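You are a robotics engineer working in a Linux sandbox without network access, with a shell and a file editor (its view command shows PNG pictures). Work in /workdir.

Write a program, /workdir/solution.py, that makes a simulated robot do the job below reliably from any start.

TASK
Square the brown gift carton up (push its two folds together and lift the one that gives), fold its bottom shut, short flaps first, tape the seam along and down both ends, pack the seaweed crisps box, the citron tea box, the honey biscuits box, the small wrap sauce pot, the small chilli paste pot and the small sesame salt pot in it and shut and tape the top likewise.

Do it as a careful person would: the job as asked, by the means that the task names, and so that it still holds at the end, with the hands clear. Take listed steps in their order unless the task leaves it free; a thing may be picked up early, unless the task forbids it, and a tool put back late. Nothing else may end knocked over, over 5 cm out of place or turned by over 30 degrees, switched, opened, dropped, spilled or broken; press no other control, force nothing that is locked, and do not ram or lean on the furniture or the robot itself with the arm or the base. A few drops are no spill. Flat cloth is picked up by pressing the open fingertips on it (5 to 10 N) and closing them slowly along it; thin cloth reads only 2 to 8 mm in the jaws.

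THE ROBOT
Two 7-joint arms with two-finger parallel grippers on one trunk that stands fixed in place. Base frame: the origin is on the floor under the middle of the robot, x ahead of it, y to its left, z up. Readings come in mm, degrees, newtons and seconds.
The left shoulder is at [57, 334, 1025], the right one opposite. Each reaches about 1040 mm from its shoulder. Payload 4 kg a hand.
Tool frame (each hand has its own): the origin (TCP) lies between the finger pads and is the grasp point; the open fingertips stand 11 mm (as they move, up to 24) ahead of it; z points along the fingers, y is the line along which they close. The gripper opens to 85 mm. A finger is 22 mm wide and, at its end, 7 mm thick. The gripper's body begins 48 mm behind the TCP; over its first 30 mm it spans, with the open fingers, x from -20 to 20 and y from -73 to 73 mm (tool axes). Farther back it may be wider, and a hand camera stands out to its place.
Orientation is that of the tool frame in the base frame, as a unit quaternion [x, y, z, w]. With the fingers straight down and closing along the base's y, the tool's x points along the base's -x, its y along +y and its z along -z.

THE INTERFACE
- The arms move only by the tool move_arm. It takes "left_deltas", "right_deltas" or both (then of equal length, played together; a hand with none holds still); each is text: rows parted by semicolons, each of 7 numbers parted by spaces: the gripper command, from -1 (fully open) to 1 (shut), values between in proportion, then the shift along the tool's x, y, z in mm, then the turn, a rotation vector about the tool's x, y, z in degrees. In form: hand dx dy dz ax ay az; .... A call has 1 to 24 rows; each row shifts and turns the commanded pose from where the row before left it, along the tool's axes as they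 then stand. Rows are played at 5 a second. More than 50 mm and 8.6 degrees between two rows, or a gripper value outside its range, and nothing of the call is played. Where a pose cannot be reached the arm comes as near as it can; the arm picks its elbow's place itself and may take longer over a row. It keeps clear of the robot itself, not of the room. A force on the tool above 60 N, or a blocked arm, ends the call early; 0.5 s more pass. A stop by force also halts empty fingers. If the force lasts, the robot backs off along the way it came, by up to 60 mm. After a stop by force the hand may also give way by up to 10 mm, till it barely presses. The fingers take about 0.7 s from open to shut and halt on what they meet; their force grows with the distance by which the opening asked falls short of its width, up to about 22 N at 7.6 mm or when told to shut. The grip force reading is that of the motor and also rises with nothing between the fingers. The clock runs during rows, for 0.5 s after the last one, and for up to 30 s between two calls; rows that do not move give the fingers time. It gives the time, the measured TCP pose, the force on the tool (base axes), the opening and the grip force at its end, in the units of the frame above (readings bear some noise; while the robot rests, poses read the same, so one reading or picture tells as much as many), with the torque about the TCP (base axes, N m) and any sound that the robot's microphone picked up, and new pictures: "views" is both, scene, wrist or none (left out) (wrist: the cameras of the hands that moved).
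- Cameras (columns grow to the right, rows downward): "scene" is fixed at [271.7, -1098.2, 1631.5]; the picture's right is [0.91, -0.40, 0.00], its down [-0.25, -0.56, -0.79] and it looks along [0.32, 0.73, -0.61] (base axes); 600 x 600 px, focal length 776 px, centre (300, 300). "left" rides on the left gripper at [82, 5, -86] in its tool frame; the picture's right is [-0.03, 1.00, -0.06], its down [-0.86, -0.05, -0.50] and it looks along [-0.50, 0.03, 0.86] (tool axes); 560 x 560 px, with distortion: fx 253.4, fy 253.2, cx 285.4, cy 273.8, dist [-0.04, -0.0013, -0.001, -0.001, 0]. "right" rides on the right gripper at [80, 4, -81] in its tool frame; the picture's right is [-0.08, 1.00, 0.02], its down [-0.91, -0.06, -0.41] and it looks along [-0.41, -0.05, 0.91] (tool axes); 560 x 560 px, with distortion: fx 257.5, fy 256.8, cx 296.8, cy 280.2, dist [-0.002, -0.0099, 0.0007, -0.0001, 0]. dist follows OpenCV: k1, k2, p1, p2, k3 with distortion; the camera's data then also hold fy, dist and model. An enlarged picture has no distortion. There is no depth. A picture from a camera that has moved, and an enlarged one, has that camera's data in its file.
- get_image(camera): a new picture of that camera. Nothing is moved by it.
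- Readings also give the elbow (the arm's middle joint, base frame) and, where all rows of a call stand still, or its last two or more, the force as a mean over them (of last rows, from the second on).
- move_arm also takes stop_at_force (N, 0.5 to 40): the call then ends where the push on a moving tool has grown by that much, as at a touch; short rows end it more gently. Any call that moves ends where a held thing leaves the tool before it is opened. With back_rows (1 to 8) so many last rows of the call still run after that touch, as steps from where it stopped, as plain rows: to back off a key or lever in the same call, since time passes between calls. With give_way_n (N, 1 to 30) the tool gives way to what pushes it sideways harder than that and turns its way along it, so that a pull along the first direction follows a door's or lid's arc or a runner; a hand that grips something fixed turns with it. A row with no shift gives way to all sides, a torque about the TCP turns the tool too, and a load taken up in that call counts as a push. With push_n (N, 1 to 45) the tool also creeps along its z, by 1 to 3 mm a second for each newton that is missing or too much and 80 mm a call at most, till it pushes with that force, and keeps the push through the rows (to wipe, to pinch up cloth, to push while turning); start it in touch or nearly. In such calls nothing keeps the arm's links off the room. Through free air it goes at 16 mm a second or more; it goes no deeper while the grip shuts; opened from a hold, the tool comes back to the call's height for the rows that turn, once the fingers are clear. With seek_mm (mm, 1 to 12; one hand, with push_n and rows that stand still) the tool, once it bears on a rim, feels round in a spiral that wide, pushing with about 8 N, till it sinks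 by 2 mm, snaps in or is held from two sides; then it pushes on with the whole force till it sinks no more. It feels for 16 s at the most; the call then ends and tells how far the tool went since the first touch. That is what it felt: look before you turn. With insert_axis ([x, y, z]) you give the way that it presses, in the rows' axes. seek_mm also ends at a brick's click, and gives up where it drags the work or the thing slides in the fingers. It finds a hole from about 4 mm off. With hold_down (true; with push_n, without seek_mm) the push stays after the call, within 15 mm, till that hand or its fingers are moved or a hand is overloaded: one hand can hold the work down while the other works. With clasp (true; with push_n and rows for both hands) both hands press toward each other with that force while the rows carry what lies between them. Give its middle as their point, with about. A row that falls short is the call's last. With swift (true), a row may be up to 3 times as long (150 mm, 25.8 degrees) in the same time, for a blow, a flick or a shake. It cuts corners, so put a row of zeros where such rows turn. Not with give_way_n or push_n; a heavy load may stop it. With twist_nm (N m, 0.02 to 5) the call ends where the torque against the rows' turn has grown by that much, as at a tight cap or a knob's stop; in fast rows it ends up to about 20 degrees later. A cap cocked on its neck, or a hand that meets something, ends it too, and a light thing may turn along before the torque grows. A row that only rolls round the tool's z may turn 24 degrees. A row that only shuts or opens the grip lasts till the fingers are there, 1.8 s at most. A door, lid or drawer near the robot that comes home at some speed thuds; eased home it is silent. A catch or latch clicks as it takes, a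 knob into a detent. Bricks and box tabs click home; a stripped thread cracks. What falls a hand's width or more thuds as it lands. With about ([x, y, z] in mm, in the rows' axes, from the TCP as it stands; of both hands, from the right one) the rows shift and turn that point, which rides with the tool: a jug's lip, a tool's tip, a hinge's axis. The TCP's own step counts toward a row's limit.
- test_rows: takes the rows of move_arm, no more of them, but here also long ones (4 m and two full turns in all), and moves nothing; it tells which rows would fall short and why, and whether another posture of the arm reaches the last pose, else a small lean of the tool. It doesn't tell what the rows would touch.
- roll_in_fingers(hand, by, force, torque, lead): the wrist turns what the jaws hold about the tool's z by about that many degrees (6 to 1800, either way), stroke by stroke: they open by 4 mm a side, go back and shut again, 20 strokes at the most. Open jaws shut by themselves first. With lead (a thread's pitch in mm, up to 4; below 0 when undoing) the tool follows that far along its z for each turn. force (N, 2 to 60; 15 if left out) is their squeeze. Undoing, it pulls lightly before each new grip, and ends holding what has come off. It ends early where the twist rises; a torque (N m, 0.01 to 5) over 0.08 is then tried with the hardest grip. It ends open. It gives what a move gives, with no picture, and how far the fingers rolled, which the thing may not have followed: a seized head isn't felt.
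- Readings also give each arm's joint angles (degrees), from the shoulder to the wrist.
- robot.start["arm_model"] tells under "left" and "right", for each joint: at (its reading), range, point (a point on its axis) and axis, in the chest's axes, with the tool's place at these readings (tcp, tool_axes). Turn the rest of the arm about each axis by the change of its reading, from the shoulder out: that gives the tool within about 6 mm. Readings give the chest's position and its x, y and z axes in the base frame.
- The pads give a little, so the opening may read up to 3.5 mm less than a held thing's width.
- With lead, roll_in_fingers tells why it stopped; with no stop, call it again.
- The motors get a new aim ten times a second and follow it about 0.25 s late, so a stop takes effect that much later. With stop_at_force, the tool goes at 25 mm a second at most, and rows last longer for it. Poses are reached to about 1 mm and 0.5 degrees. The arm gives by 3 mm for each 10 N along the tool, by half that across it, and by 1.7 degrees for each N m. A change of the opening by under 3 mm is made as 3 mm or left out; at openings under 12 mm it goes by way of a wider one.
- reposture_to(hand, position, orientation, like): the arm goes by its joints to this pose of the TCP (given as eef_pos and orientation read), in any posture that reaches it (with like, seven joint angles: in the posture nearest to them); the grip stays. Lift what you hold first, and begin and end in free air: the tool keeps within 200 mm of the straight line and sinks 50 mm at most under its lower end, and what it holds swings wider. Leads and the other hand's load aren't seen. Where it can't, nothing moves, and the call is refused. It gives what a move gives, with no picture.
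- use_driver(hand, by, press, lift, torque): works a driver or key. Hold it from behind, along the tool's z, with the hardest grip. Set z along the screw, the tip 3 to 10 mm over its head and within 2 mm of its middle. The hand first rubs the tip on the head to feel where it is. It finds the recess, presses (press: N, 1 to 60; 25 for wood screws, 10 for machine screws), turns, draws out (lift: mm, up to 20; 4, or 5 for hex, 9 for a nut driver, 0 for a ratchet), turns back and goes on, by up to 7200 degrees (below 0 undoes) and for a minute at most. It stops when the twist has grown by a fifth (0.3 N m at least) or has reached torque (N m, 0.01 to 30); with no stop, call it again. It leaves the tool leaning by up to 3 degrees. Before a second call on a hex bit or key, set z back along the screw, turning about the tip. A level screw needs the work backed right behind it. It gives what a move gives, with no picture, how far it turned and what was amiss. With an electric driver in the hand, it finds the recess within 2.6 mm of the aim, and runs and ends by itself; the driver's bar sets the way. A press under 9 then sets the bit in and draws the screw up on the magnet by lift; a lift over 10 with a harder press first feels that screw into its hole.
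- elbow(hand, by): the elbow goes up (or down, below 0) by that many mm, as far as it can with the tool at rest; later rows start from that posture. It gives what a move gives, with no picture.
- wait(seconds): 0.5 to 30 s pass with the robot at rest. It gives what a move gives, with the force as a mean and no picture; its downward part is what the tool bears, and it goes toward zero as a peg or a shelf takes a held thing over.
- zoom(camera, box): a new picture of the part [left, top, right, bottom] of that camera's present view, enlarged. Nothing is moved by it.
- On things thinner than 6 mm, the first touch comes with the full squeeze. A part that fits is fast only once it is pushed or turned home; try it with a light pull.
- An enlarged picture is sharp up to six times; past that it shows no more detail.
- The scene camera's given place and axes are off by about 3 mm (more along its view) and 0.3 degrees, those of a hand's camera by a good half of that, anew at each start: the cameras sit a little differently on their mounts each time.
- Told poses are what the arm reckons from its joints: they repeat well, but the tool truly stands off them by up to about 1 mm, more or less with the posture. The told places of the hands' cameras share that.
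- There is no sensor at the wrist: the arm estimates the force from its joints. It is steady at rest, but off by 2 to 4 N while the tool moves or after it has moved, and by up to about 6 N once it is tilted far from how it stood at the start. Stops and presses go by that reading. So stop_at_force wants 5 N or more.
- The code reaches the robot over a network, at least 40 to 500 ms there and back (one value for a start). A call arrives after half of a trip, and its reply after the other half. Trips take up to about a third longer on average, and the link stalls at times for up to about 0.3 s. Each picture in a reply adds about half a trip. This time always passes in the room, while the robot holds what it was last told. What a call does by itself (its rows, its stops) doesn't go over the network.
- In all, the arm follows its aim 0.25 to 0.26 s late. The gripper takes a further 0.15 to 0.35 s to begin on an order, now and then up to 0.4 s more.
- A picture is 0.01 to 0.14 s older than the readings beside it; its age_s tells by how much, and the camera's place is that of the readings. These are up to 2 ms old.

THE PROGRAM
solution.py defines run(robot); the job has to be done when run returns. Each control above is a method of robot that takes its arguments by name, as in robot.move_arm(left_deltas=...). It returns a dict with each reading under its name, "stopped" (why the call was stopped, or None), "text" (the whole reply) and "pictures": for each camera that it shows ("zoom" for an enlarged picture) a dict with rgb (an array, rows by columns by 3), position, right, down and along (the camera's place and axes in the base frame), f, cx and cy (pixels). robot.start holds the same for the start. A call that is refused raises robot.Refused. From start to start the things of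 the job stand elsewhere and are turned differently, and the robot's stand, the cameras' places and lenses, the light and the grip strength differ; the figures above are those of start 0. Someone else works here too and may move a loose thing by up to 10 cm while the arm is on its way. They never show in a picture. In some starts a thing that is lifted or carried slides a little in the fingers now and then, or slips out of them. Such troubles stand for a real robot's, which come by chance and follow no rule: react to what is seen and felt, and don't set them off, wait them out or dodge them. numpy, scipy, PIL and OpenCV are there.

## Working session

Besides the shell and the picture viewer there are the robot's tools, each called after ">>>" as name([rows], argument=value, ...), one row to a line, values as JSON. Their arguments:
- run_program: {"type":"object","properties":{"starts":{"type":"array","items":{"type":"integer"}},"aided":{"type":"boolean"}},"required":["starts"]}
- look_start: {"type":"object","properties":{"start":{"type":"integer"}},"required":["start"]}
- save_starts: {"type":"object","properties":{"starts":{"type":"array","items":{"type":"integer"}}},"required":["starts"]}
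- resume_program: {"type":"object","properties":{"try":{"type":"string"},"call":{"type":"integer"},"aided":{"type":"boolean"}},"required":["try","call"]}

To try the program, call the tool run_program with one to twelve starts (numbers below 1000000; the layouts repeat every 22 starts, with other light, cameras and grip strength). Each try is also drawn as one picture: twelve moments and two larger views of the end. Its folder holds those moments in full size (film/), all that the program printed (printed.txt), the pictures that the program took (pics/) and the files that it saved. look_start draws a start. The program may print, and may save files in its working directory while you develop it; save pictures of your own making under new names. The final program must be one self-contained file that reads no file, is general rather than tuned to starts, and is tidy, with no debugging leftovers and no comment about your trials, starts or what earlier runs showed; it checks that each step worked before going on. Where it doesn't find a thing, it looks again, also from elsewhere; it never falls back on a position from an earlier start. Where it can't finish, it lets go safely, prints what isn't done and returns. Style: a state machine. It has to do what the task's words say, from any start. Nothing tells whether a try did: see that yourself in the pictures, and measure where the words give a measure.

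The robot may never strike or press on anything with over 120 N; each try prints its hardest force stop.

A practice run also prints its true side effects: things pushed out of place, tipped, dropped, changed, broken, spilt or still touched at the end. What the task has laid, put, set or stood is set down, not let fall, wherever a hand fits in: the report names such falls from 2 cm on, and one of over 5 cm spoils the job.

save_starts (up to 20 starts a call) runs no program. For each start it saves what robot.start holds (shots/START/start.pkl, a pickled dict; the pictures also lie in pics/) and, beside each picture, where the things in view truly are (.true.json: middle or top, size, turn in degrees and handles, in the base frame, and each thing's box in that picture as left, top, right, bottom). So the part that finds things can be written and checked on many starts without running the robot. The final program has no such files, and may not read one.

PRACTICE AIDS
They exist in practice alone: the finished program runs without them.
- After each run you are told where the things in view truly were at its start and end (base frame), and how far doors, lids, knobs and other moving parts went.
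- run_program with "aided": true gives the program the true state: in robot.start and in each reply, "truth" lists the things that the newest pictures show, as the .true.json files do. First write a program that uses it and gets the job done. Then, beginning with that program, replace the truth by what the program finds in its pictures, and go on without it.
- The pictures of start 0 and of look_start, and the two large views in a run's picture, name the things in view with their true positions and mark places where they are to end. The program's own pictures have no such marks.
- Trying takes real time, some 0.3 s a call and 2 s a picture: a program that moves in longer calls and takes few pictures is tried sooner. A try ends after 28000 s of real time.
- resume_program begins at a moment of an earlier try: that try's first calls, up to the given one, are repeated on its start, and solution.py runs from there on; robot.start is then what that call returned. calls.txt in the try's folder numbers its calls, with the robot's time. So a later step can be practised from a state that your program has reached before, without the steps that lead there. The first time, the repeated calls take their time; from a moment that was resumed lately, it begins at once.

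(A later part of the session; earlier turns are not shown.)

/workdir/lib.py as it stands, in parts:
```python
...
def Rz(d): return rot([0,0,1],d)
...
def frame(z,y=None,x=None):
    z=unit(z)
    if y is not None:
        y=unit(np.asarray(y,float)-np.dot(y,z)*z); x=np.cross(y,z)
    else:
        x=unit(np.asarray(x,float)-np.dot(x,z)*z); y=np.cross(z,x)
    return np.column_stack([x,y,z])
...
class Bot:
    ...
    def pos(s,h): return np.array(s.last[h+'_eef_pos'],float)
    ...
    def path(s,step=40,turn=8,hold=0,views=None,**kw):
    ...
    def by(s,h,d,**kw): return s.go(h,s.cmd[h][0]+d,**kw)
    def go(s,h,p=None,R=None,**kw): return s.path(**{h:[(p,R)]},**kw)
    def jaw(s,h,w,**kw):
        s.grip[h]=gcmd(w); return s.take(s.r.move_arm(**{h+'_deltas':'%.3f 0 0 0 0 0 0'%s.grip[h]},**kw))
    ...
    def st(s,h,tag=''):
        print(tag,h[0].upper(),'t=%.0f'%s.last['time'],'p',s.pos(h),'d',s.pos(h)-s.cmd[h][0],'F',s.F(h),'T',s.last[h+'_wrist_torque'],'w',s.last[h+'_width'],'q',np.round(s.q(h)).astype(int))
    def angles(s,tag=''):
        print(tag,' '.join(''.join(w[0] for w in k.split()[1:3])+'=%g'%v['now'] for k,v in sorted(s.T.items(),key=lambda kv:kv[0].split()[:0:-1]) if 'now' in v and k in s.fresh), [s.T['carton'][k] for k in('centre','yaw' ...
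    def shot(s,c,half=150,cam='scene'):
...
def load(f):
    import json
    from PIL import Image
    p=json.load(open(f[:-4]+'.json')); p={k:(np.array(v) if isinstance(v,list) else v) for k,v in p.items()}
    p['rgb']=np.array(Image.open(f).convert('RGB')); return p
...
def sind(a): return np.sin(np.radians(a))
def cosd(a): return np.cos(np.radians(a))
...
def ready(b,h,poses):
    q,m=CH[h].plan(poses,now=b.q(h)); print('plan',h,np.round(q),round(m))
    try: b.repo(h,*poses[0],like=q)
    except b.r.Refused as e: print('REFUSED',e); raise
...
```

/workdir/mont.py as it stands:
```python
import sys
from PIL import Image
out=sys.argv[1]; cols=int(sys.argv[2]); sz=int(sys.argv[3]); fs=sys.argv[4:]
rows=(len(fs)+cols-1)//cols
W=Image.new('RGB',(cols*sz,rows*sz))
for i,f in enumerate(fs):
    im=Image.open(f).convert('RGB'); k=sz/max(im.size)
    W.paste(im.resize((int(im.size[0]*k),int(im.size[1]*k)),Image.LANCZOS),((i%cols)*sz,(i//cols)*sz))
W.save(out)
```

View /workdir/v/a.png

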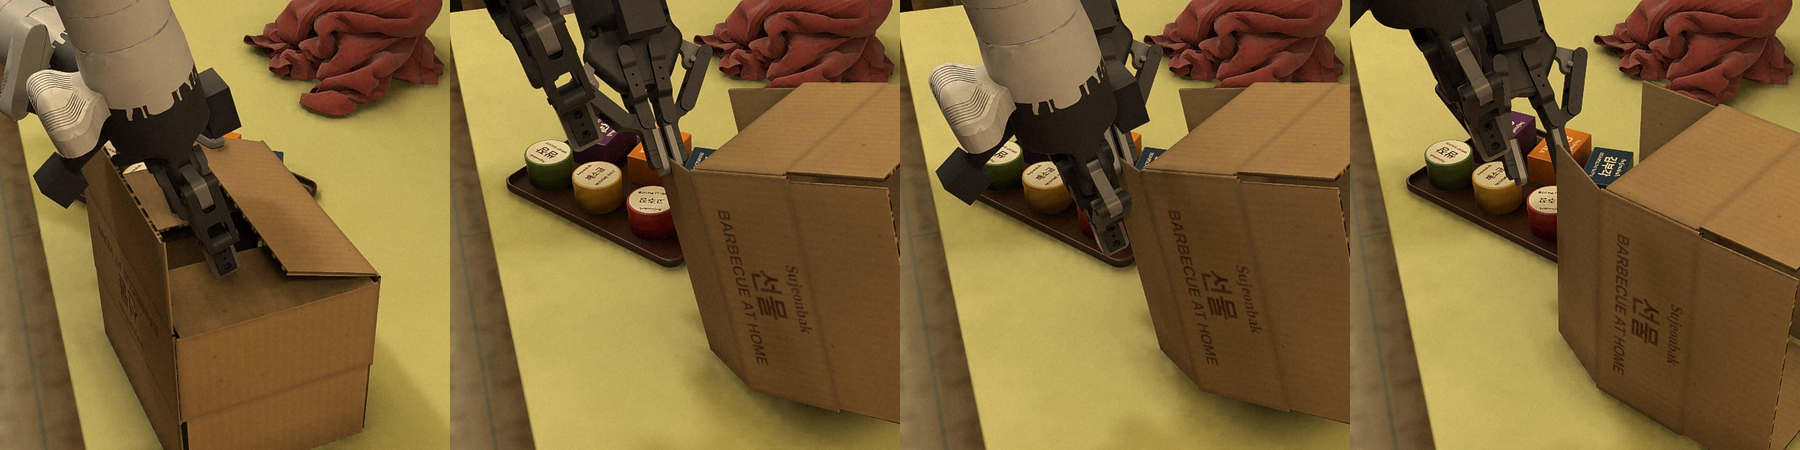

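```bash
cd /workdir; ls; cat lib.py; cat last.sh; ls runs
```

```text
__pycache__
last.sh
lib.py
mont.py
pics
runs
shots
solution.py
start0
tab.py
v
import numpy as np, cv2, pickle
from scipy.spatial.transform import Rotation as Rot
np.set_printoptions(precision=1, suppress=True, linewidth=200)
def unit(v):
    v=np.asarray(v,float); return v/np.linalg.norm(v)
def rot(axis,deg): return Rot.from_rotvec(unit(axis)*np.radians(deg)).as_matrix()
def Rz(d): return rot([0,0,1],d)
DOWN=np.diag([-1.,1,-1])
def frame(z,y=None,x=None):
    z=unit(z)
    if y is not None:
        y=unit(np.asarray(y,float)-np.dot(y,z)*z); x=np.cross(y,z)
    else:
        x=unit(np.asarray(x,float)-np.dot(x,z)*z); y=np.cross(z,x)
    return np.column_stack([x,y,z])
def gcmd(w): return float(np.clip(1-2*w/85.,-1,1))
class Bot:
    def __init__(s,robot):
        s.r=robot; s.last=robot.start; s.T={}; s.take(robot.start); s.cmd={}; s.sync()
        s.grip={h:(gcmd(s.last[h+'_width']) if s.last[h+'_gripper_force']<10 else 1.) for h in('left','right')}
    def take(s,r):
        if 'left_eef_pos' in r or 'right_eef_pos' in r: s.last={**s.last,**r}
        for t in r.get('truth',[]) or []: s.T[t['name'].replace('brown gift ','')]=t
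        if r.get('truth'): s.fresh=[t['name'].replace('brown gift ','') for t in r['truth']]
        return r
    def sync(s,*hs):
        for h in hs or('left','right'): s.cmd[h]=(s.pos(h),s.R(h))
    def pos(s,h): return np.array(s.last[h+'_eef_pos'],float)
    def R(s,h): return Rot.from_quat(s.last[h+'_orientation']).as_matrix()
    def F(s,h): return np.array(s.last[h+'_wrist_force'],float)
    def q(s,h): return np.array(s.last[h+'_joint angles'],float)
    def dense(s,h,wps,step,turn):
        out=[]; p,R=s.cmd[h]
        for w in wps:
            p1=np.asarray(w[0],float) if w[0] is not None else p; R1=w[1] if w[1] is not None else R
            rv=Rot.from_matrix(R.T@R1).as_rotvec()
            n=max(1,int(np.ceil(max(np.linalg.norm(p1-p)/step,np.degrees(np.linalg.norm(rv))/turn))))
            for i in range(1,n+1): out.append((p+(p1-p)*i/n,R@Rot.from_rotvec(rv*i/n).as_matrix()))
            p,R=p1,R1
        return out
    def path(s,step=40,turn=8,hold=0,views=None,**kw):
        P={h:s.dense(h,kw.pop(h),step,turn) for h in('left','right') if h in kw}
        n=max(len(v) for v in P.values())+hold
        for h in P: P[h]+= [P[h][-1]]*(n-len(P[h]))
        for a in range(0,n,24):
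            args=dict(kw)
            for h in P:
                p,R=s.cmd[h]; rows=[]
                for p1,R1 in P[h][a:a+24]:
                    d=R.T@(p1-p); rv=np.degrees(Rot.from_matrix(R.T@R1).as_rotvec())
                    if np.linalg.norm(d)>49.5: d*=49.5/np.linalg.norm(d)
                    if np.linalg.norm(rv)>8.55: rv*=8.55/np.linalg.norm(rv)
                    rows.append('%.3f '%s.grip[h]+' '.join('%.3f'%v for v in(*d,*rv)))
                    p=p+R@d; R=R@Rot.from_rotvec(np.radians(rv)).as_matrix()
                args[h+'_deltas']=';'.join(rows); s.cmd[h]=(p,R)
            if views and a+24>=n: args['views']=views
            r=s.take(s.r.move_arm(**args))
            if r['stopped']: print('STOPPED',r['stopped'][:110]); s.sync(*(P if 'as was asked' in r['stopped'] else ())); return r
            if 'out of reach' in r['text']: print('REACH',[l for l in r['text'].split('\n') if 'out of reach' in l]); s.sync(*P); return r
        return r
    def by(s,h,d,**kw): return s.go(h,s.cmd[h][0]+d,**kw)
    def go(s,h,p=None,R=None,**kw): return s.path(**{h:[(p,R)]},**kw)
    def jaw(s,h,w,**kw):
        s.grip[h]=gcmd(w); return s.take(s.r.move_arm(**{h+'_deltas':'%.3f 0 0 0 0 0 0'%s.grip[h]},**kw))
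    def repo(s,h,p,R,like=None):
        a=dict(hand=h,position=[float(v) for v in p],orientation=[float(v) for v in Rot.from_matrix(R).as_quat()])
        if like is not None: a['like']=[float(v) for v in like]
        r=s.take(s.r.reposture_to(**a)); s.cmd[h]=(np.array(p,float),R)
        if r['stopped']: print('STOPPED repo',r['stopped']); s.sync()
        return r
    def img(s,c): return s.take(s.r.get_image(camera=c))['pictures'][c]
    def zoom(s,c,box): return s.take(s.r.zoom(camera=c,box=[int(v) for v in box]))['pictures']['zoom']
    def st(s,h,tag=''):
        print(tag,h[0].upper(),'t=%.0f'%s.last['time'],'p',s.pos(h),'d',s.pos(h)-s.cmd[h][0],'F',s.F(h),'T',s.last[h+'_wrist_torque'],'w',s.last[h+'_width'],'q',np.round(s.q(h)).astype(int))
    def angles(s,tag=''):
        print(tag,' '.join(''.join(w[0] for w in k.split()[1:3])+'=%g'%v['now'] for k,v in sorted(s.T.items(),key=lambda kv:kv[0].split()[:0:-1]) if 'now' in v and k in s.fresh), [s.T['carton'][k] for k in('centre','yaw','tilt')] if 'carton' in s.fresh else '')
    def shot(s,c,half=150,cam='scene'):
        if cam=='scene':
            if not hasattr(s,'sc'): s.sc=s.r.start['pictures'].get('scene') if s.r.start.get('pictures') else None
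            if s.sc is None: s.sc=s.img('scene')
            pic=s.sc
        else: pic=s.img(cam)
        u=project(pic,[c])[0]; k=pic['f']*half/np.dot(np.asarray(c)-pic['position'],pic['along']); N=pic['rgb'].shape[0]
        k=min(k,N/2); u=np.clip(u,k,N-k)
        return s.zoom(cam,[u[0]-k,u[1]-k,u[0]+k,u[1]+k])
def project(pic,P):
    d=np.asarray(P,float)-pic['position']; z=d@pic['along']; x=d@pic['right']/z; y=d@pic['down']/z
    if pic.get('dist') is not None:
        k1,k2,p1,p2,k3=pic['dist']; r2=x*x+y*y; k=1+k1*r2+k2*r2**2+k3*r2**3
        x,y=x*k+2*p1*x*y+p2*(r2+2*x*x),y*k+p1*(r2+2*y*y)+2*p2*x*y
    return np.stack([pic['f']*x+pic['cx'],pic.get('fy',pic['f'])*y+pic['cy']],-1)
def rays(pic,uv):
    uv=np.asarray(uv,float).reshape(-1,2)
    K=np.array([[pic['f'],0,pic['cx']],[0,pic.get('fy',pic['f']),pic['cy']],[0,0,1]])
    n=cv2.undistortPoints(uv[:,None],K,np.array(pic.get('dist') if pic.get('dist') is not None else [0]*5,float))[:,0]
    return n[:,:1]*np.array(pic['right'])+n[:,1:]*np.array(pic['down'])+np.array(pic['along'])
def onplane(pic,uv,z):
    d=rays(pic,uv); return np.array(pic['position'])+d*((z-pic['position'][2])/d[:,2:])
def load(f):
    import json
    from PIL import Image
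    p=json.load(open(f[:-4]+'.json')); p={k:(np.array(v) if isinstance(v,list) else v) for k,v in p.items()}
    p['rgb']=np.array(Image.open(f).convert('RGB')); return p
def ortho(pic,o,ex,ey,W,H,s=2.,grid=0):
    u,v=np.meshgrid((np.arange(int(W*s))+.5)/s-W/2,H/2-(np.arange(int(H*s))+.5)/s)
    P=np.asarray(o,float)+u[...,None]*np.asarray(ex,float)+v[...,None]*np.asarray(ey,float)
    m=(project(pic,P)-.5).astype(np.float32)
    im=cv2.remap(pic['rgb'],m[...,0],m[...,1],cv2.INTER_CUBIC)
    if grid:
        ov=im.copy()
        for a in range(-int(W/2/grid)*grid,int(W/2)+1,grid):
            x=int((a+W/2)*s); cv2.line(ov,(x,0),(x,im.shape[0]),(0,255,255),1); cv2.putText(im,str(a),(x+2,12),0,.4,(255,255,255)); cv2.putText(ov,str(a),(x+2,12),0,.4,(255,255,255))
        for a in range(-int(H/2/grid)*grid,int(H/2)+1,grid):
            y=int((H/2-a)*s); cv2.line(ov,(0,y),(im.shape[1],y),(0,255,255),1); cv2.putText(im,str(a),(2,y-2),0,.4,(255,255,255)); cv2.putText(ov,str(a),(2,y-2),0,.4,(255,255,255))
        im=cv2.addWeighted(im,.7,ov,.3,0)
    return im
def save(f,im):
    from PIL import Image
    Image.fromarray(np.ascontiguousarray(im).astype(np.uint8)).save(f)
def tip(w): return 11+57.15*(np.sqrt(1-((w/2-5)/57.15)**2)-np.cos(np.radians(41)))
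Z=np.array([0,0,1.])
def sind(a): return np.sin(np.radians(a))
def cosd(a): return np.cos(np.radians(a))
class Chain:
    def __init__(s,m,chest):
        s.at=np.radians(m['at']); s.lo,s.hi=np.radians(m['range']).T; s.lo[:3]=np.radians([-130,-30,-140]); s.hi[[0,2]]=np.radians([130,140])
        s.pt=np.array(m['point'])+chest; s.ax=np.array([unit(a) for a in m['axis']]); s.tcp=np.array(m['tcp'])+chest
        U,_,V=np.linalg.svd(np.array(m['tool_axes']).T); s.R0=U@V
        s.K=np.array([np.cross(np.eye(3),a) for a in s.ax]); s.K2=s.K@s.K
    def fk(s,q):
        d=np.atleast_2d(q)-s.at; n=len(d)
        E=np.eye(3)+np.sin(d)[...,None,None]*s.K+(1-np.cos(d))[...,None,None]*s.K2
        R=np.tile(np.eye(3),(n,1,1)); t=np.zeros((n,3)); P=np.empty((n,7,3)); A=np.empty((n,7,3))
        for i in range(7):
            P[:,i]=R@s.pt[i]+t; A[:,i]=R@s.ax[i]; R=R@E[:,i]; t=P[:,i]-R@s.pt[i]
        return R@s.tcp+t,R@s.R0,P,A
    def solve(s,q,p,R,n=30):
        q=np.atleast_2d(q).copy()
        for k in range(n+1):
            x,Q,P,A=s.fk(q)
            e=np.hstack([(p-x)/300,Rot.from_matrix(R@Q.transpose(0,2,1)).as_rotvec()]); err=np.linalg.norm(e,axis=1)
            if k==n or err.max()<1e-3: break
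            J=np.concatenate([np.cross(A,x[:,None]-P)/300,A],2)
            dq=(J@np.linalg.solve(J.transpose(0,2,1)@J+2e-3*np.eye(6),e[...,None]))[...,0]
            q+=dq*np.minimum(1,.5/(np.abs(dq).max(1,keepdims=True)+1e-9))
        return q,err*300
    def merit(s,q,err,zt):
        _,_,P,_=s.fk(q); m=np.degrees(np.minimum(q-s.lo,s.hi-q)); m[:,3]=np.minimum(m[:,3],np.degrees(q[:,3])-15)
        m=np.minimum(m.min(1),np.degrees(np.abs(q[:,5]))+5)
        m=np.minimum(m,(P[:,3,2]-zt-150)/5)
        return np.where(err<3,np.minimum(m,30),-50-err)+(P[:,3,2]-1400)/40
    def plan(s,poses,zt=737,now=None,n=120,top=1):
        q=np.random.default_rng(0).uniform([-1.5,.2,-1.8,.5,-3,-2,-3],[1.5,1.5,1.8,2.2,3,2,3],(n,7))
        if now is not None: q[0]=np.radians(now)
        q,err=s.solve(q,*poses[0],n=50); q=(q+np.pi)%(2*np.pi)-np.pi
        m=s.merit(q,err,zt); k=np.argsort(-m)[:max(5,(m>-10).sum())]; q0=q=q[k]; m=m[k]
        for p,R in densify(poses,40,12):
            q,err=s.solve(q,p,R,n=5); m=np.minimum(m,s.merit(q,err,zt))
        c=m if now is None else m-np.abs(np.degrees(q0)-now).max(1)/40
        i=np.argmax(c); return np.degrees(q0[i]),m[i]
def densify(poses,step,turn):
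    out=[]; p,R=poses[0]
    for p1,R1 in poses[1:]:
        rv=Rot.from_matrix(R.T@R1).as_rotvec()
        n=max(1,int(np.ceil(max(np.linalg.norm(p1-p)/step,np.degrees(np.linalg.norm(rv))/turn))))
        for i in range(1,n+1): out.append((p+(p1-p)*i/n,R@Rot.from_rotvec(rv*i/n).as_matrix()))
        p,R=p1,R1
    return out
_m=pickle.load(open('/workdir/shots/0/start.pkl','rb'))
CH={h:Chain(_m['arm_model'][h],np.array([0,0,1024.9])) for h in('left','right')}
def ready(b,h,poses):
    q,m=CH[h].plan(poses,now=b.q(h)); print('plan',h,np.round(q),round(m))
    try: b.repo(h,*poses[0],like=q)
    except b.r.Refused as e: print('REFUSED',e); raise
def cframe(b):
    "centre of the walls, u (left->right), v (bottom->top), w (front->back) from the truth"
    b.img('scene'); T=b.T
    W={k:np.array(T['carton %s wall'%k]['centre']) for k in('left','right','back') if 'carton %s wall'%k in b.fresh}
    if 'carton' in b.fresh: W['front']=np.array(T['carton']['centre'])
    return W
#!/bin/bash
d=$(ls -d /workdir/runs/* | tail -1); python3 /workdir/mont.py /workdir/v/a.png ${1:-4} ${2:-450} $d/pics/*zoom*.png; echo $d; tail -1 $d/calls.txt
003_start12
004_start1
005_start5
006_start5
007_start5
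008_start5
009_start5
010_start5
011_start5
012_start5
013_start1
014_start5
015_start5
016_start5
017_start5
018_start5
```

```bash
cd /workdir; cat solution.py; tail -30 runs/015_start5/calls.txt
```

```text
import sys; sys.path.insert(0,'/workdir')
from lib import *
def run(robot):
    b=Bot(robot)
    m=np.array([663.5,-29,857.]); u=Rz(-75)@[1,0,0]; w=np.cross(Z,u)
    b.grip={'left':1.,'right':1.}
    RL=frame(u*sind(40)-Z*cosd(40),x=-u); RR=frame(-Z*cosd(15)+w*sind(15),x=-w)
    def pose(h,a,r=66,off=0):
        s=1 if h=='right' else -1
        R=RL if s<0 else RR
        o=-s*w
        e=Z*cosd(a)-o*sind(a); n=o*cosd(a)+Z*sind(a)
        P=m+o*81.75+45.3*Z+r*e+(1.75+off)*n+(15 if s>0 else -50)*u
        k=11*abs(R[:,0]@n)+7*abs(R[:,1]@n)
        return P+k*n-R@[0,0,24],R
    def pinch(a,back=0):
        e=Z*cosd(a)-w*sind(a); R=frame(u*cosd(30)-e*sind(30),x=e)
        return m+w*81.75+45.3*Z+58*e-80*u-R@[0,0,24+back],R
    b.path(left=[(b.pos('left')+60*Z,None),(b.pos('left')+100*Z-120*u,None)],right=[(b.pos('right')+80*Z-40*w,None)])
    hold=m-30*w+(41.6+1.75-3)*Z-RR@[11,0,11]
    b.jaw('right',85); ready(b,'right',[(hold+130*Z,RR),(hold,RR)]); b.go('right',hold,RR,step=15,views='scene'); b.angles('hold')
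    b.jaw('left',40); ready(b,'left',[pinch(0,70),pinch(0),pinch(35),pinch(70),pinch(70,50),pose('left',30),pose('left',90)])
    b.path(left=[pinch(0)],step=15); b.jaw('left',0)
    b.path(left=[pinch(a) for a in range(5,71,5)],views='scene'); b.angles('pinch'); b.shot(m+50*Z,180)
    b.jaw('left',15); b.path(left=[pinch(70,50)],views='scene'); b.angles('free'); b.by('right',130*Z-60*w,views='scene'); b.angles('free')
    b.grip={'left':1.,'right':1.}
    b.path(left=[(pinch(70,50)[0]+60*Z,None),pose('left',30,90,25),pose('left',30,66,15)])
    def to(h,a0,a1,off=0):
        A=np.linspace(a0,a1,2+abs(a1-a0)//5)
        b.path(**{h:[pose(h,a) for a in A]+[pose(h,a1,66,off)]},views='scene'); b.angles(a1)
    to('left',30,90,-12); b.st('left'); b.shot(m+50*Z,180)
    b.path(right=[pose('right',0,110,20),pose('right',0,66,15)]); to('right',0,45); to('right',45,90,-5); b.shot(m+50*Z,180)
    P=m+(45.3+1.75-6)*Z-80*u
    b.path(left=[pose('left',90,66,2),(P+8*Z-RL@[11,0,24],RL)],step=5); b.jaw('left',30); b.go('left',P-RL@[11,0,tip(30)],RL,step=5)
    b.by('right',100*Z-50*w,views='scene'); b.angles('held'); b.st('left'); b.shot(m+50*Z,180)
67 170.3 s move_arm
68 172.5 s move_arm
69 172.6 s zoom
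70 175.1 s move_arm
71 176.4 s move_arm
72 177.7 s move_arm
73 177.8 s zoom
74 178.7 s move_arm
75 180.7 s move_arm
76 183.1 s move_arm
77 193.9 s reposture_to
78 204.6 s reposture_to
79 205.9 s move_arm
80 207.9 s move_arm
81 210.0 s move_arm
82 213.3 s move_arm
83 213.5 s zoom
84 216.5 s move_arm
85 219.6 s move_arm
86 222.7 s move_arm
87 225.8 s move_arm
88 256.4 s wait
89 259.5 s move_arm
90 263.6 s move_arm
91 263.8 s zoom
92 267.0 s move_arm
93 270.3 s move_arm
94 301.0 s wait
95 304.3 s move_arm
96 304.5 s zoom
```

View /workdir/start0/pics/000_scene.png

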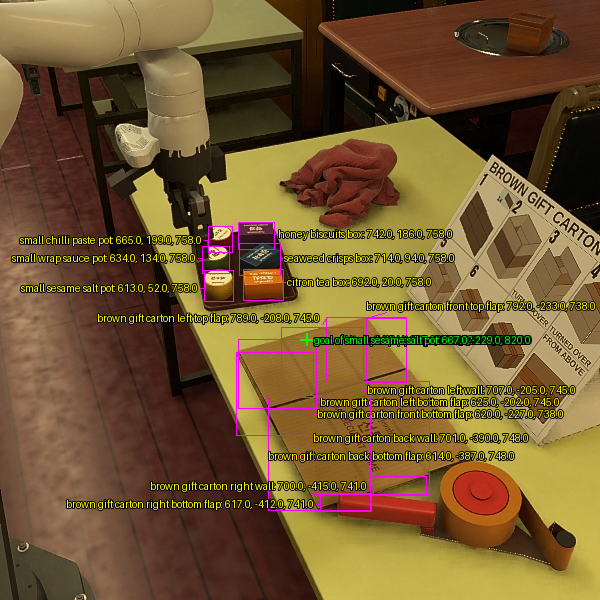

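```bash
cd /workdir; ls runs/018_start5 runs/018_start5/pics | head -60; cat runs/018_start5/printed.txt; python3 - <<'E'
import json
d=json.load(open('shots/5/pics/000_scene.true.json'))
for t in (d if isinstance(d,list) else d.get('things',d)): print(t)
E
```

```text
runs/018_start5:
calls.txt
film
film.png
pics
printed.txt
solution.py

runs/018_start5/pics:
130_left.json
130_left.png
130_right.json
130_right.png
130_scene.json
130_scene.png
134_scene.json
134_scene.png
139_scene.json
139_scene.png
140_zoom.json
140_zoom.png
142_scene.json
142_scene.png
143_scene.json
143_scene.png
145_scene.json
145_scene.png
146_zoom.json
146_zoom.png
148_scene.json
148_scene.png
149_scene.json
149_scene.png
150_zoom.json
150_zoom.png
154_scene.json
154_scene.png
155_zoom.json
155_zoom.png
plan right [ 50.  44.  54.  56. 144. -79.   7.] 27
hold bb=-0.9 fb=-0.7 lb=93.8 rb=94 bt=0.3 ft=1.2 rt=-0 bw=92.4 lw=87.6 rw=87.6 [[583.0, -45.0, 857.0], -75.0, 90]
plan left [ -7.  46.   1.  73. 113. -70. -67.] 17
pinch bb=69.6 fb=-0.7 lb=93.7 rb=94.1 bt=0.6 ft=0.5 lt=0 rt=-0 bw=91.9 lw=88.1 rw=88.1 [[581.0, -46.0, 857.0], -75.0, 90]
free bb=54.8 fb=-0.7 lb=92.5 rb=95 ft=0.6 lt=0 rt=-0 bw=87.7 lw=92.3 rw=92.3 [[571.0, -48.0, 857.0], -64.0, 90]
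free bb=54.7 fb=-0.7 lb=88.9 rb=85.9 bt=0.4 lt=0 bw=87.7 lw=92.3 rw=92.3 [[571.0, -48.0, 857.0], -64.0, 90]
90 bb=27.7 fb=3.3 lb=80.8 rb=87.9 bt=1.3 lt=0 bw=92 lw=88 rw=88 [[845.0, 38.0, 866.0], -50.0, 89]
 L t=347 p [662.5  37.6 939.6] d [ 0.7 -0.7 22.1] F [-7.2  2.1 27.9] T [0.45, -0.49, 0.29] w 4.8 q [ 21  43  18  79 118 -58 102]
45 bb=27.8 fb=3.2 lb=80.8 rb=88.1 bt=1.3 lt=0 bw=92.1 lw=87.9 rw=87.9 [[845.0, 38.0, 866.0], -50.0, 89]
90 bb=27.8 fb=3.1 lb=80.8 rb=88.1 bt=1.3 lt=0 bw=92.1 lw=87.9 rw=87.9 [[845.0, 38.0, 866.0], -50.0, 89]
held bb=25 fb=0.9 lb=79.3 rb=88.1 bt=1.3 lt=0 bw=92.2 lw=87.8 rw=87.8 [[831.0, 35.0, 839.0], -138.0, 88]
 L t=362 p [640.6  55.2 923.6] d [-0.4  0.1 -0. ] F [-1.9 -0.4  1.3] T [0.15, -0.19, 0.11] w 30.0 q [ 19  42  18  84 117 -57 105]
{'name': 'brown gift carton', 'centre': [667.0, -29.0, 733.0], 'size': [210.0, 91.0, 4.0], 'yaw': -75.0, 'tilt': 0, 'foot_top_z': [731.0, 734.0]}
{'name': 'seaweed crisps box', 'centre': [733.0, 252.0, 753.0], 'size': [72.0, 46.0, 36.0], 'yaw': -114.0, 'tilt': 0, 'foot_top_z': [735.0, 771.0], 'box': [280, 240, 309, 274]}
{'name': 'brown gift carton inside', 'top': [629.0, -39.0, 814.0], 'size': [198.0, 148.0], 'yaw': -75.0}
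{'name': 'citron tea box', 'centre': [689.0, 304.0, 753.0], 'size': [72.0, 46.0, 36.0], 'yaw': -125.0, 'tilt': 0, 'foot_top_z': [735.0, 771.0], 'box': [254, 229, 287, 261]}
{'name': 'honey biscuits box', 'centre': [629.0, 355.0, 753.0], 'size': [72.0, 46.0, 36.0], 'yaw': -125.0, 'tilt': 0, 'foot_top_z': [735.0, 771.0], 'box': [225, 220, 259, 249]}
{'name': 'small wrap sauce pot', 'centre': [563.0, 309.0, 753.0], 'size': [54.0, 54.0, 36.0], 'yaw': 130.0, 'tilt': 0, 'foot_top_z': [735.0, 771.0], 'box': [201, 236, 227, 262]}
{'name': 'small chilli paste pot', 'centre': [667.0, 198.0, 753.0], 'size': [54.0, 54.0, 36.0], 'yaw': 165.0, 'tilt': 0, 'foot_top_z': [735.0, 771.0], 'box': [254, 260, 280, 288]}
{'name': 'small sesame salt pot', 'centre': [613.0, 255.0, 753.0], 'size': [54.0, 54.0, 36.0], 'yaw': 48.0, 'tilt': 0, 'foot_top_z': [735.0, 771.0], 'box': [226, 247, 251, 275]}
{'name': 'brown gift carton left bottom flap', 'centre': [581.0, -26.0, 739.0], 'handles': [[557.0, -59.0, 740.0]], 'moves': 'turns', 'axis': [0.25, -0.97, 0.03], 'pivot': [621.0, -15.0, 739.0], 'now': 0.0, 'shut_open': [90.0, 0.0], 'box': [200, 327, 273, 399]}
{'name': 'brown gift carton front bottom flap', 'centre': [584.0, -51.0, 733.0], 'handles': [[544.0, -26.0, 733.0]], 'moves': 'turns', 'axis': [-0.25, 0.97, 0.0], 'pivot': [623.0, -41.0, 733.0], 'now': 0.0, 'shut_open': [90.0, 0.0], 'box': [198, 341, 270, 426]}
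{'name': 'brown gift carton left wall', 'centre': [661.0, -5.0, 739.0], 'moves': 'turns', 'axis': [-0.97, -0.25, 0.0], 'pivot': [681.0, -82.0, 740.0], 'now': 2.0, 'shut_open': [90.0, 0.0], 'box': [241, 314, 319, 383]}
{'name': 'brown gift carton back bottom flap', 'centre': [625.0, -206.0, 742.0], 'handles': [[602.0, -247.0, 742.0]], 'moves': 'turns', 'axis': [0.25, -0.97, 0.0], 'pivot': [664.0, -195.0, 742.0], 'now': 0.0, 'shut_open': [90.0, 0.0], 'box': [225, 385, 328, 512]}
{'name': 'goods tray', 'centre': [657.0, 274.0, 737.0], 'size': [180.0, 250.0, 12.0], 'yaw': -137.0, 'tilt': 0, 'foot_top_z': [731.0, 743.0], 'box': [192, 231, 326, 302]}
{'name': 'brown gift carton right bottom flap', 'centre': [635.0, -229.0, 736.0], 'handles': [[597.0, -212.0, 735.0]], 'moves': 'turns', 'axis': [-0.25, 0.97, -0.03], 'pivot': [674.0, -219.0, 736.0], 'now': -0.0, 'shut_open': [90.0, 0.0], 'box': [276, 489, 328, 513]}
{'name': 'brown gift carton back wall', 'centre': [708.0, -184.0, 742.0], 'moves': 'turns', 'axis': [-0.97, -0.25, 0.0], 'pivot': [735.0, -285.0, 740.0], 'now': 178.0, 'shut_open': [90.0, 0.0], 'box': [271, 367, 387, 491]}
{'name': 'brown gift carton left top flap', 'centre': [741.0, 16.0, 739.0], 'handles': [[772.0, 24.0, 739.0]], 'moves': 'turns', 'axis': [-0.25, 0.97, -0.03], 'pivot': [701.0, 6.0, 739.0], 'now': 0.0, 'shut_open': [90.0, 0.0], 'box': [283, 304, 359, 367]}
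```

```bash
cd /workdir; cat > solution.py <<'E'
import sys; sys.path.insert(0,'/workdir')
from lib import *
def run(robot):
    b=Bot(robot)
    m=np.array([663.5,-29,857.]); u=Rz(-75)@[1,0,0]; w=np.cross(Z,u)
    b.grip={'left':1.,'right':1.}
    RL=frame(u*sind(40)-Z*cosd(40),x=-u); RR=frame(-Z*cosd(15)+w*sind(15),x=-w)
    def pose(h,a,r=66,off=0):
        s=1 if h=='right' else -1
        R=RL if s<0 else RR
        o=-s*w
        e=Z*cosd(a)-o*sind(a); n=o*cosd(a)+Z*sind(a)
        P=m+o*81.75+45.3*Z+r*e+(1.75+off)*n+(25 if s>0 else -50)*u
        k=11*abs(R[:,0]@n)+7*abs(R[:,1]@n)
        return P+k*n-R@[0,0,24],R
    def pinch(a,back=0):
        e=Z*cosd(a)-w*sind(a); R=frame(u*cosd(30)-e*sind(30),x=e)
        return m+w*81.75+45.3*Z+58*e-80*u-R@[0,0,24+back],R
    b.path(left=[(b.pos('left')+60*Z,None),(b.pos('left')+100*Z-120*u,None)],right=[(b.pos('right')+80*Z-40*w,None)])
    hold=m-30*w+(41.6+1.75-3)*Z-RR@[11,0,11]
    b.jaw('right',85); ready(b,'right',[(hold+130*Z,RR),(hold,RR)]); b.go('right',hold,RR,step=15,views='scene'); b.angles('hold')
    b.jaw('left',40); ready(b,'left',[pinch(0,70),pinch(0),pinch(35),pinch(70),pinch(35,70),pose('left',30),pose('left',90)])
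    b.path(left=[pinch(0)],step=15); b.jaw('left',0)
    b.path(left=[pinch(a) for a in range(5,71,5)],views='scene'); b.angles('pinch'); b.shot(m+50*Z,180)
    b.by('right',120*Z-25*w,views='scene'); b.angles('free')
    b.jaw('right',0)
    def to(h,a0,a1,off=0):
        A=np.linspace(a0,a1,2+abs(a1-a0)//5)
        b.path(**{h:[pose(h,a) for a in A]+[pose(h,a1,66,off)]},views='scene'); b.angles(a1)
    b.path(right=[pose('right',0,110,20),pose('right',0,66,15)]); to('right',0,45); to('right',45,90,-10); b.st('right'); b.shot(m+50*Z,180)
    b.path(left=[pinch(a) for a in range(65,34,-5)]); b.jaw('left',25); b.path(left=[pinch(35,70)],views='scene'); b.angles('free'); b.shot(m+50*Z,180)
    b.jaw('left',0)
    b.path(left=[(pinch(35,70)[0]+40*Z,None),pose('left',30,100,25),pose('left',30,66,15)])
    to('left',30,90,-10); b.st('left'); b.shot(m+50*Z,180)
    robot.wait(seconds=30)
    b.path(left=[pose('left',a) for a in range(90,29,-10)]+[pose('left',30,120,20)],right=[pose('right',a) for a in range(90,29,-10)]+[pose('right',30,120,20)],views='scene'); b.angles('let go'); b.shot(m+50*Z,180)
E
```

```text
(no output)
```

>>> resume_program(try="015_start5", call=95, aided=true)

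```text
start 5: the program ran to its end; ended at 395 s after 27 calls; force stops 0; side effects: none; picture: runs/019_start5/film.png
truly, at the start (base frame, mm): brown gift carton middle [667.0, -29.0, 733.0], turned -75.0 degrees; seaweed crisps box middle [733.0, 252.0, 753.0], turned -114.0 degrees; brown gift carton inside top [629.0, -39.0, 814.0], turned -75.0 degrees; citron tea box middle [689.0, 304.0, 753.0], turned -125.0 degrees; honey biscuits box middle [629.0, 355.0, 753.0], turned -125.0 degrees; small wrap sauce pot middle [563.0, 309.0, 753.0], turned 130.0 degrees; small chilli paste pot middle [667.0, 198.0, 753.0], turned 165.0 degrees; small sesame salt pot middle [613.0, 255.0, 753.0], turned 48.0 degrees; brown gift carton left bottom flap middle [581.0, -26.0, 739.0], turned to 0.0 degrees (shut 90.0, open 0.0); brown gift carton front bottom flap middle [584.0, -51.0, 733.0], turned to 0.0 degrees (shut 90.0, open 0.0); brown gift carton left wall middle [661.0, -5.0, 739.0], turned to 2.0 degrees (shut 90.0, open 0.0); brown gift carton back bottom flap middle [625.0, -206.0, 742.0], turned to 0.0 degrees (shut 90.0, open 0.0); goods tray middle [657.0, 274.0, 737.0], turned -137.0 degrees; brown gift carton right bottom flap middle [635.0, -229.0, 736.0], turned to -0.0 degrees (shut 90.0, open 0.0); brown gift carton back wall middle [708.0, -184.0, 742.0], turned to 178.0 degrees (shut 90.0, open 0.0); brown gift carton left top flap middle [741.0, 16.0, 739.0], turned to 0.0 degrees (shut 90.0, open 0.0)
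truly, at the end (base frame, mm): brown gift carton middle [590.0, -47.0, 857.0], turned -72.0 degrees; seaweed crisps box middle [733.0, 252.0, 753.0], turned -114.0 degrees; brown gift carton inside top [668.0, -22.0, 897.0], turned -72.0 degrees; citron tea box middle [689.0, 304.0, 753.0], turned -125.0 degrees; honey biscuits box middle [629.0, 355.0, 753.0], turned -125.0 degrees; small wrap sauce pot middle [563.0, 309.0, 753.0], turned 130.0 degrees; small chilli paste pot middle [667.0, 198.0, 753.0], turned 165.0 degrees; small sesame salt pot middle [613.0, 255.0, 753.0], turned 48.0 degrees; brown gift carton front bottom flap middle [621.0, -37.0, 928.0], turned to 53.2 degrees (shut 90.0, open 0.0); brown gift carton back bottom flap middle [716.0, -13.0, 927.0], turned to 53.2 degrees (shut 90.0, open 0.0); brown gift carton left bottom flap middle [647.0, 38.0, 900.0], turned to 88.8 degrees (shut 90.0, open 0.0); brown gift carton right bottom flap middle [690.0, -87.0, 900.0], turned to 88.8 degrees (shut 90.0, open 0.0); brown gift carton left wall middle [636.0, 77.0, 857.0], turned to 87.8 degrees (shut 90.0, open 0.0); brown gift carton back wall middle [747.0, -3.0, 857.0], turned to 92.2 degrees (shut 90.0, open 0.0); brown gift carton right wall middle [701.0, -126.0, 857.0], turned to 87.8 degrees (shut 90.0, open 0.0); brown gift carton left top flap middle [636.0, 77.0, 775.0], turned to 0.0 degrees (shut 90.0, open 0.0)
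truly, parts that move: brown gift carton left bottom flap turns from 90 (shut) to 0 (open) degrees: 0 at the start, 0 to 93.8 on the way, 88.8 at the end; brown gift carton front bottom flap turns from 90 (shut) to 0 (open) degrees: 0 at the start, -0.7 to 90.3 on the way, 53.2 at the end; brown gift carton left wall turns from 90 (shut) to 0 (open) degrees: 2 at the start, 2 to 87.8 on the way, 87.8 at the end; brown gift carton back bottom flap turns from 90 (shut) to 0 (open) degrees: 0 at the start, -0.9 to 90.3 on the way, 53.2 at the end; brown gift carton right bottom flap turns from 90 (shut) to 0 (open) degrees: -0 at the start, -0 to 94 on the way, 88.8 at the end; brown gift carton back wall turns from 90 (shut) to 0 (open) degrees: 178 at the start, 92.2 to 178 on the way, 92.2 at the end; brown gift carton left top flap turns from 90 (shut) to 0 (open) degrees: 0 at the start, 0 to 0 on the way, 0 at the end; brown gift carton right wall turns from 90 (shut) to 0 (open) degrees: 87.6 at the start, 87.6 to 87.8 on the way, 87.8 at the end
plan right [ 50.  44.  54.  56. 144. -79.   7.] 27
hold bb=-0.9 fb=-0.7 lb=93.8 rb=94 bt=0.3 ft=1.2 rt=-0 bw=92.4 lw=87.6 rw=87.6 [[583.0, -45.0, 857.0], -75.0, 90]
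plan left [ -4.  46.   8.  74. 109. -74. -65.] 24
pinch bb=69.6 fb=-0.7 lb=93.7 rb=94 bt=0.2 ft=0.5 lt=0 rt=-0 bw=92.2 lw=87.8 rw=87.8 [[582.0, -46.0, 857.0], -75.0, 90]
free bb=69.5 fb=-0.7 lb=87.6 rb=89.2 bt=0.2 lt=0 bw=92.4 lw=87.6 rw=87.6 [[582.0, -46.0, 857.0], -75.0, 90]
45 bb=69.9 fb=40.4 lb=88.6 rb=89.2 bt=1.7 ft=0.2 lt=0 bw=92.4 lw=87.6 rw=87.6 [[590.0, -46.0, 857.0], -72.0, 90]
90 bb=69.8 fb=90.3 lb=90 rb=90 ft=0.5 lt=0 rt=-0 bw=92.4 lw=87.6 rw=87.6 [[590.0, -46.0, 857.0], -72.0, 90]
 R t=346 p [649.4 -57.9 930.9] d [ 0.6  0.9 10.8] F [-7.   1.1 17. ] T [-0.24, 0.15, 0.03] w 0.0 q [ 50  47  50  71 141 -62  15]
free bb=35.9 fb=90.3 lb=90 rb=90 bt=2.7 ft=-0.8 rt=-0 bw=92.4 lw=87.6 rw=87.6 [[592.0, -45.0, 857.0], -72.0, 90]
90 bb=90.3 fb=90.3 lb=90 rb=90 ft=-0.4 lt=0 rt=-0 bw=92.4 lw=87.6 rw=87.6 [[591.0, -45.0, 857.0], -72.0, 90]
 L t=361 p [662.3  38.6 929.3] d [0.5 0.3 9.8] F [-0.9  2.1 11.8] T [0.1, -0.14, 0.05] w 0.0 q [  8  44  -4  78 134 -49  94]
let go bb=53.2 fb=53.2 lb=88.8 rb=88.8 bt=1.2 ft=0.7 lt=0 bw=92.2 lw=87.8 rw=87.8 [[590.0, -47.0, 857.0], -72.0, 90]
```

```bash
cd /workdir; ./last.sh 3 500
```

```text
/workdir/runs/019_start5
122 395.4 s zoom
```

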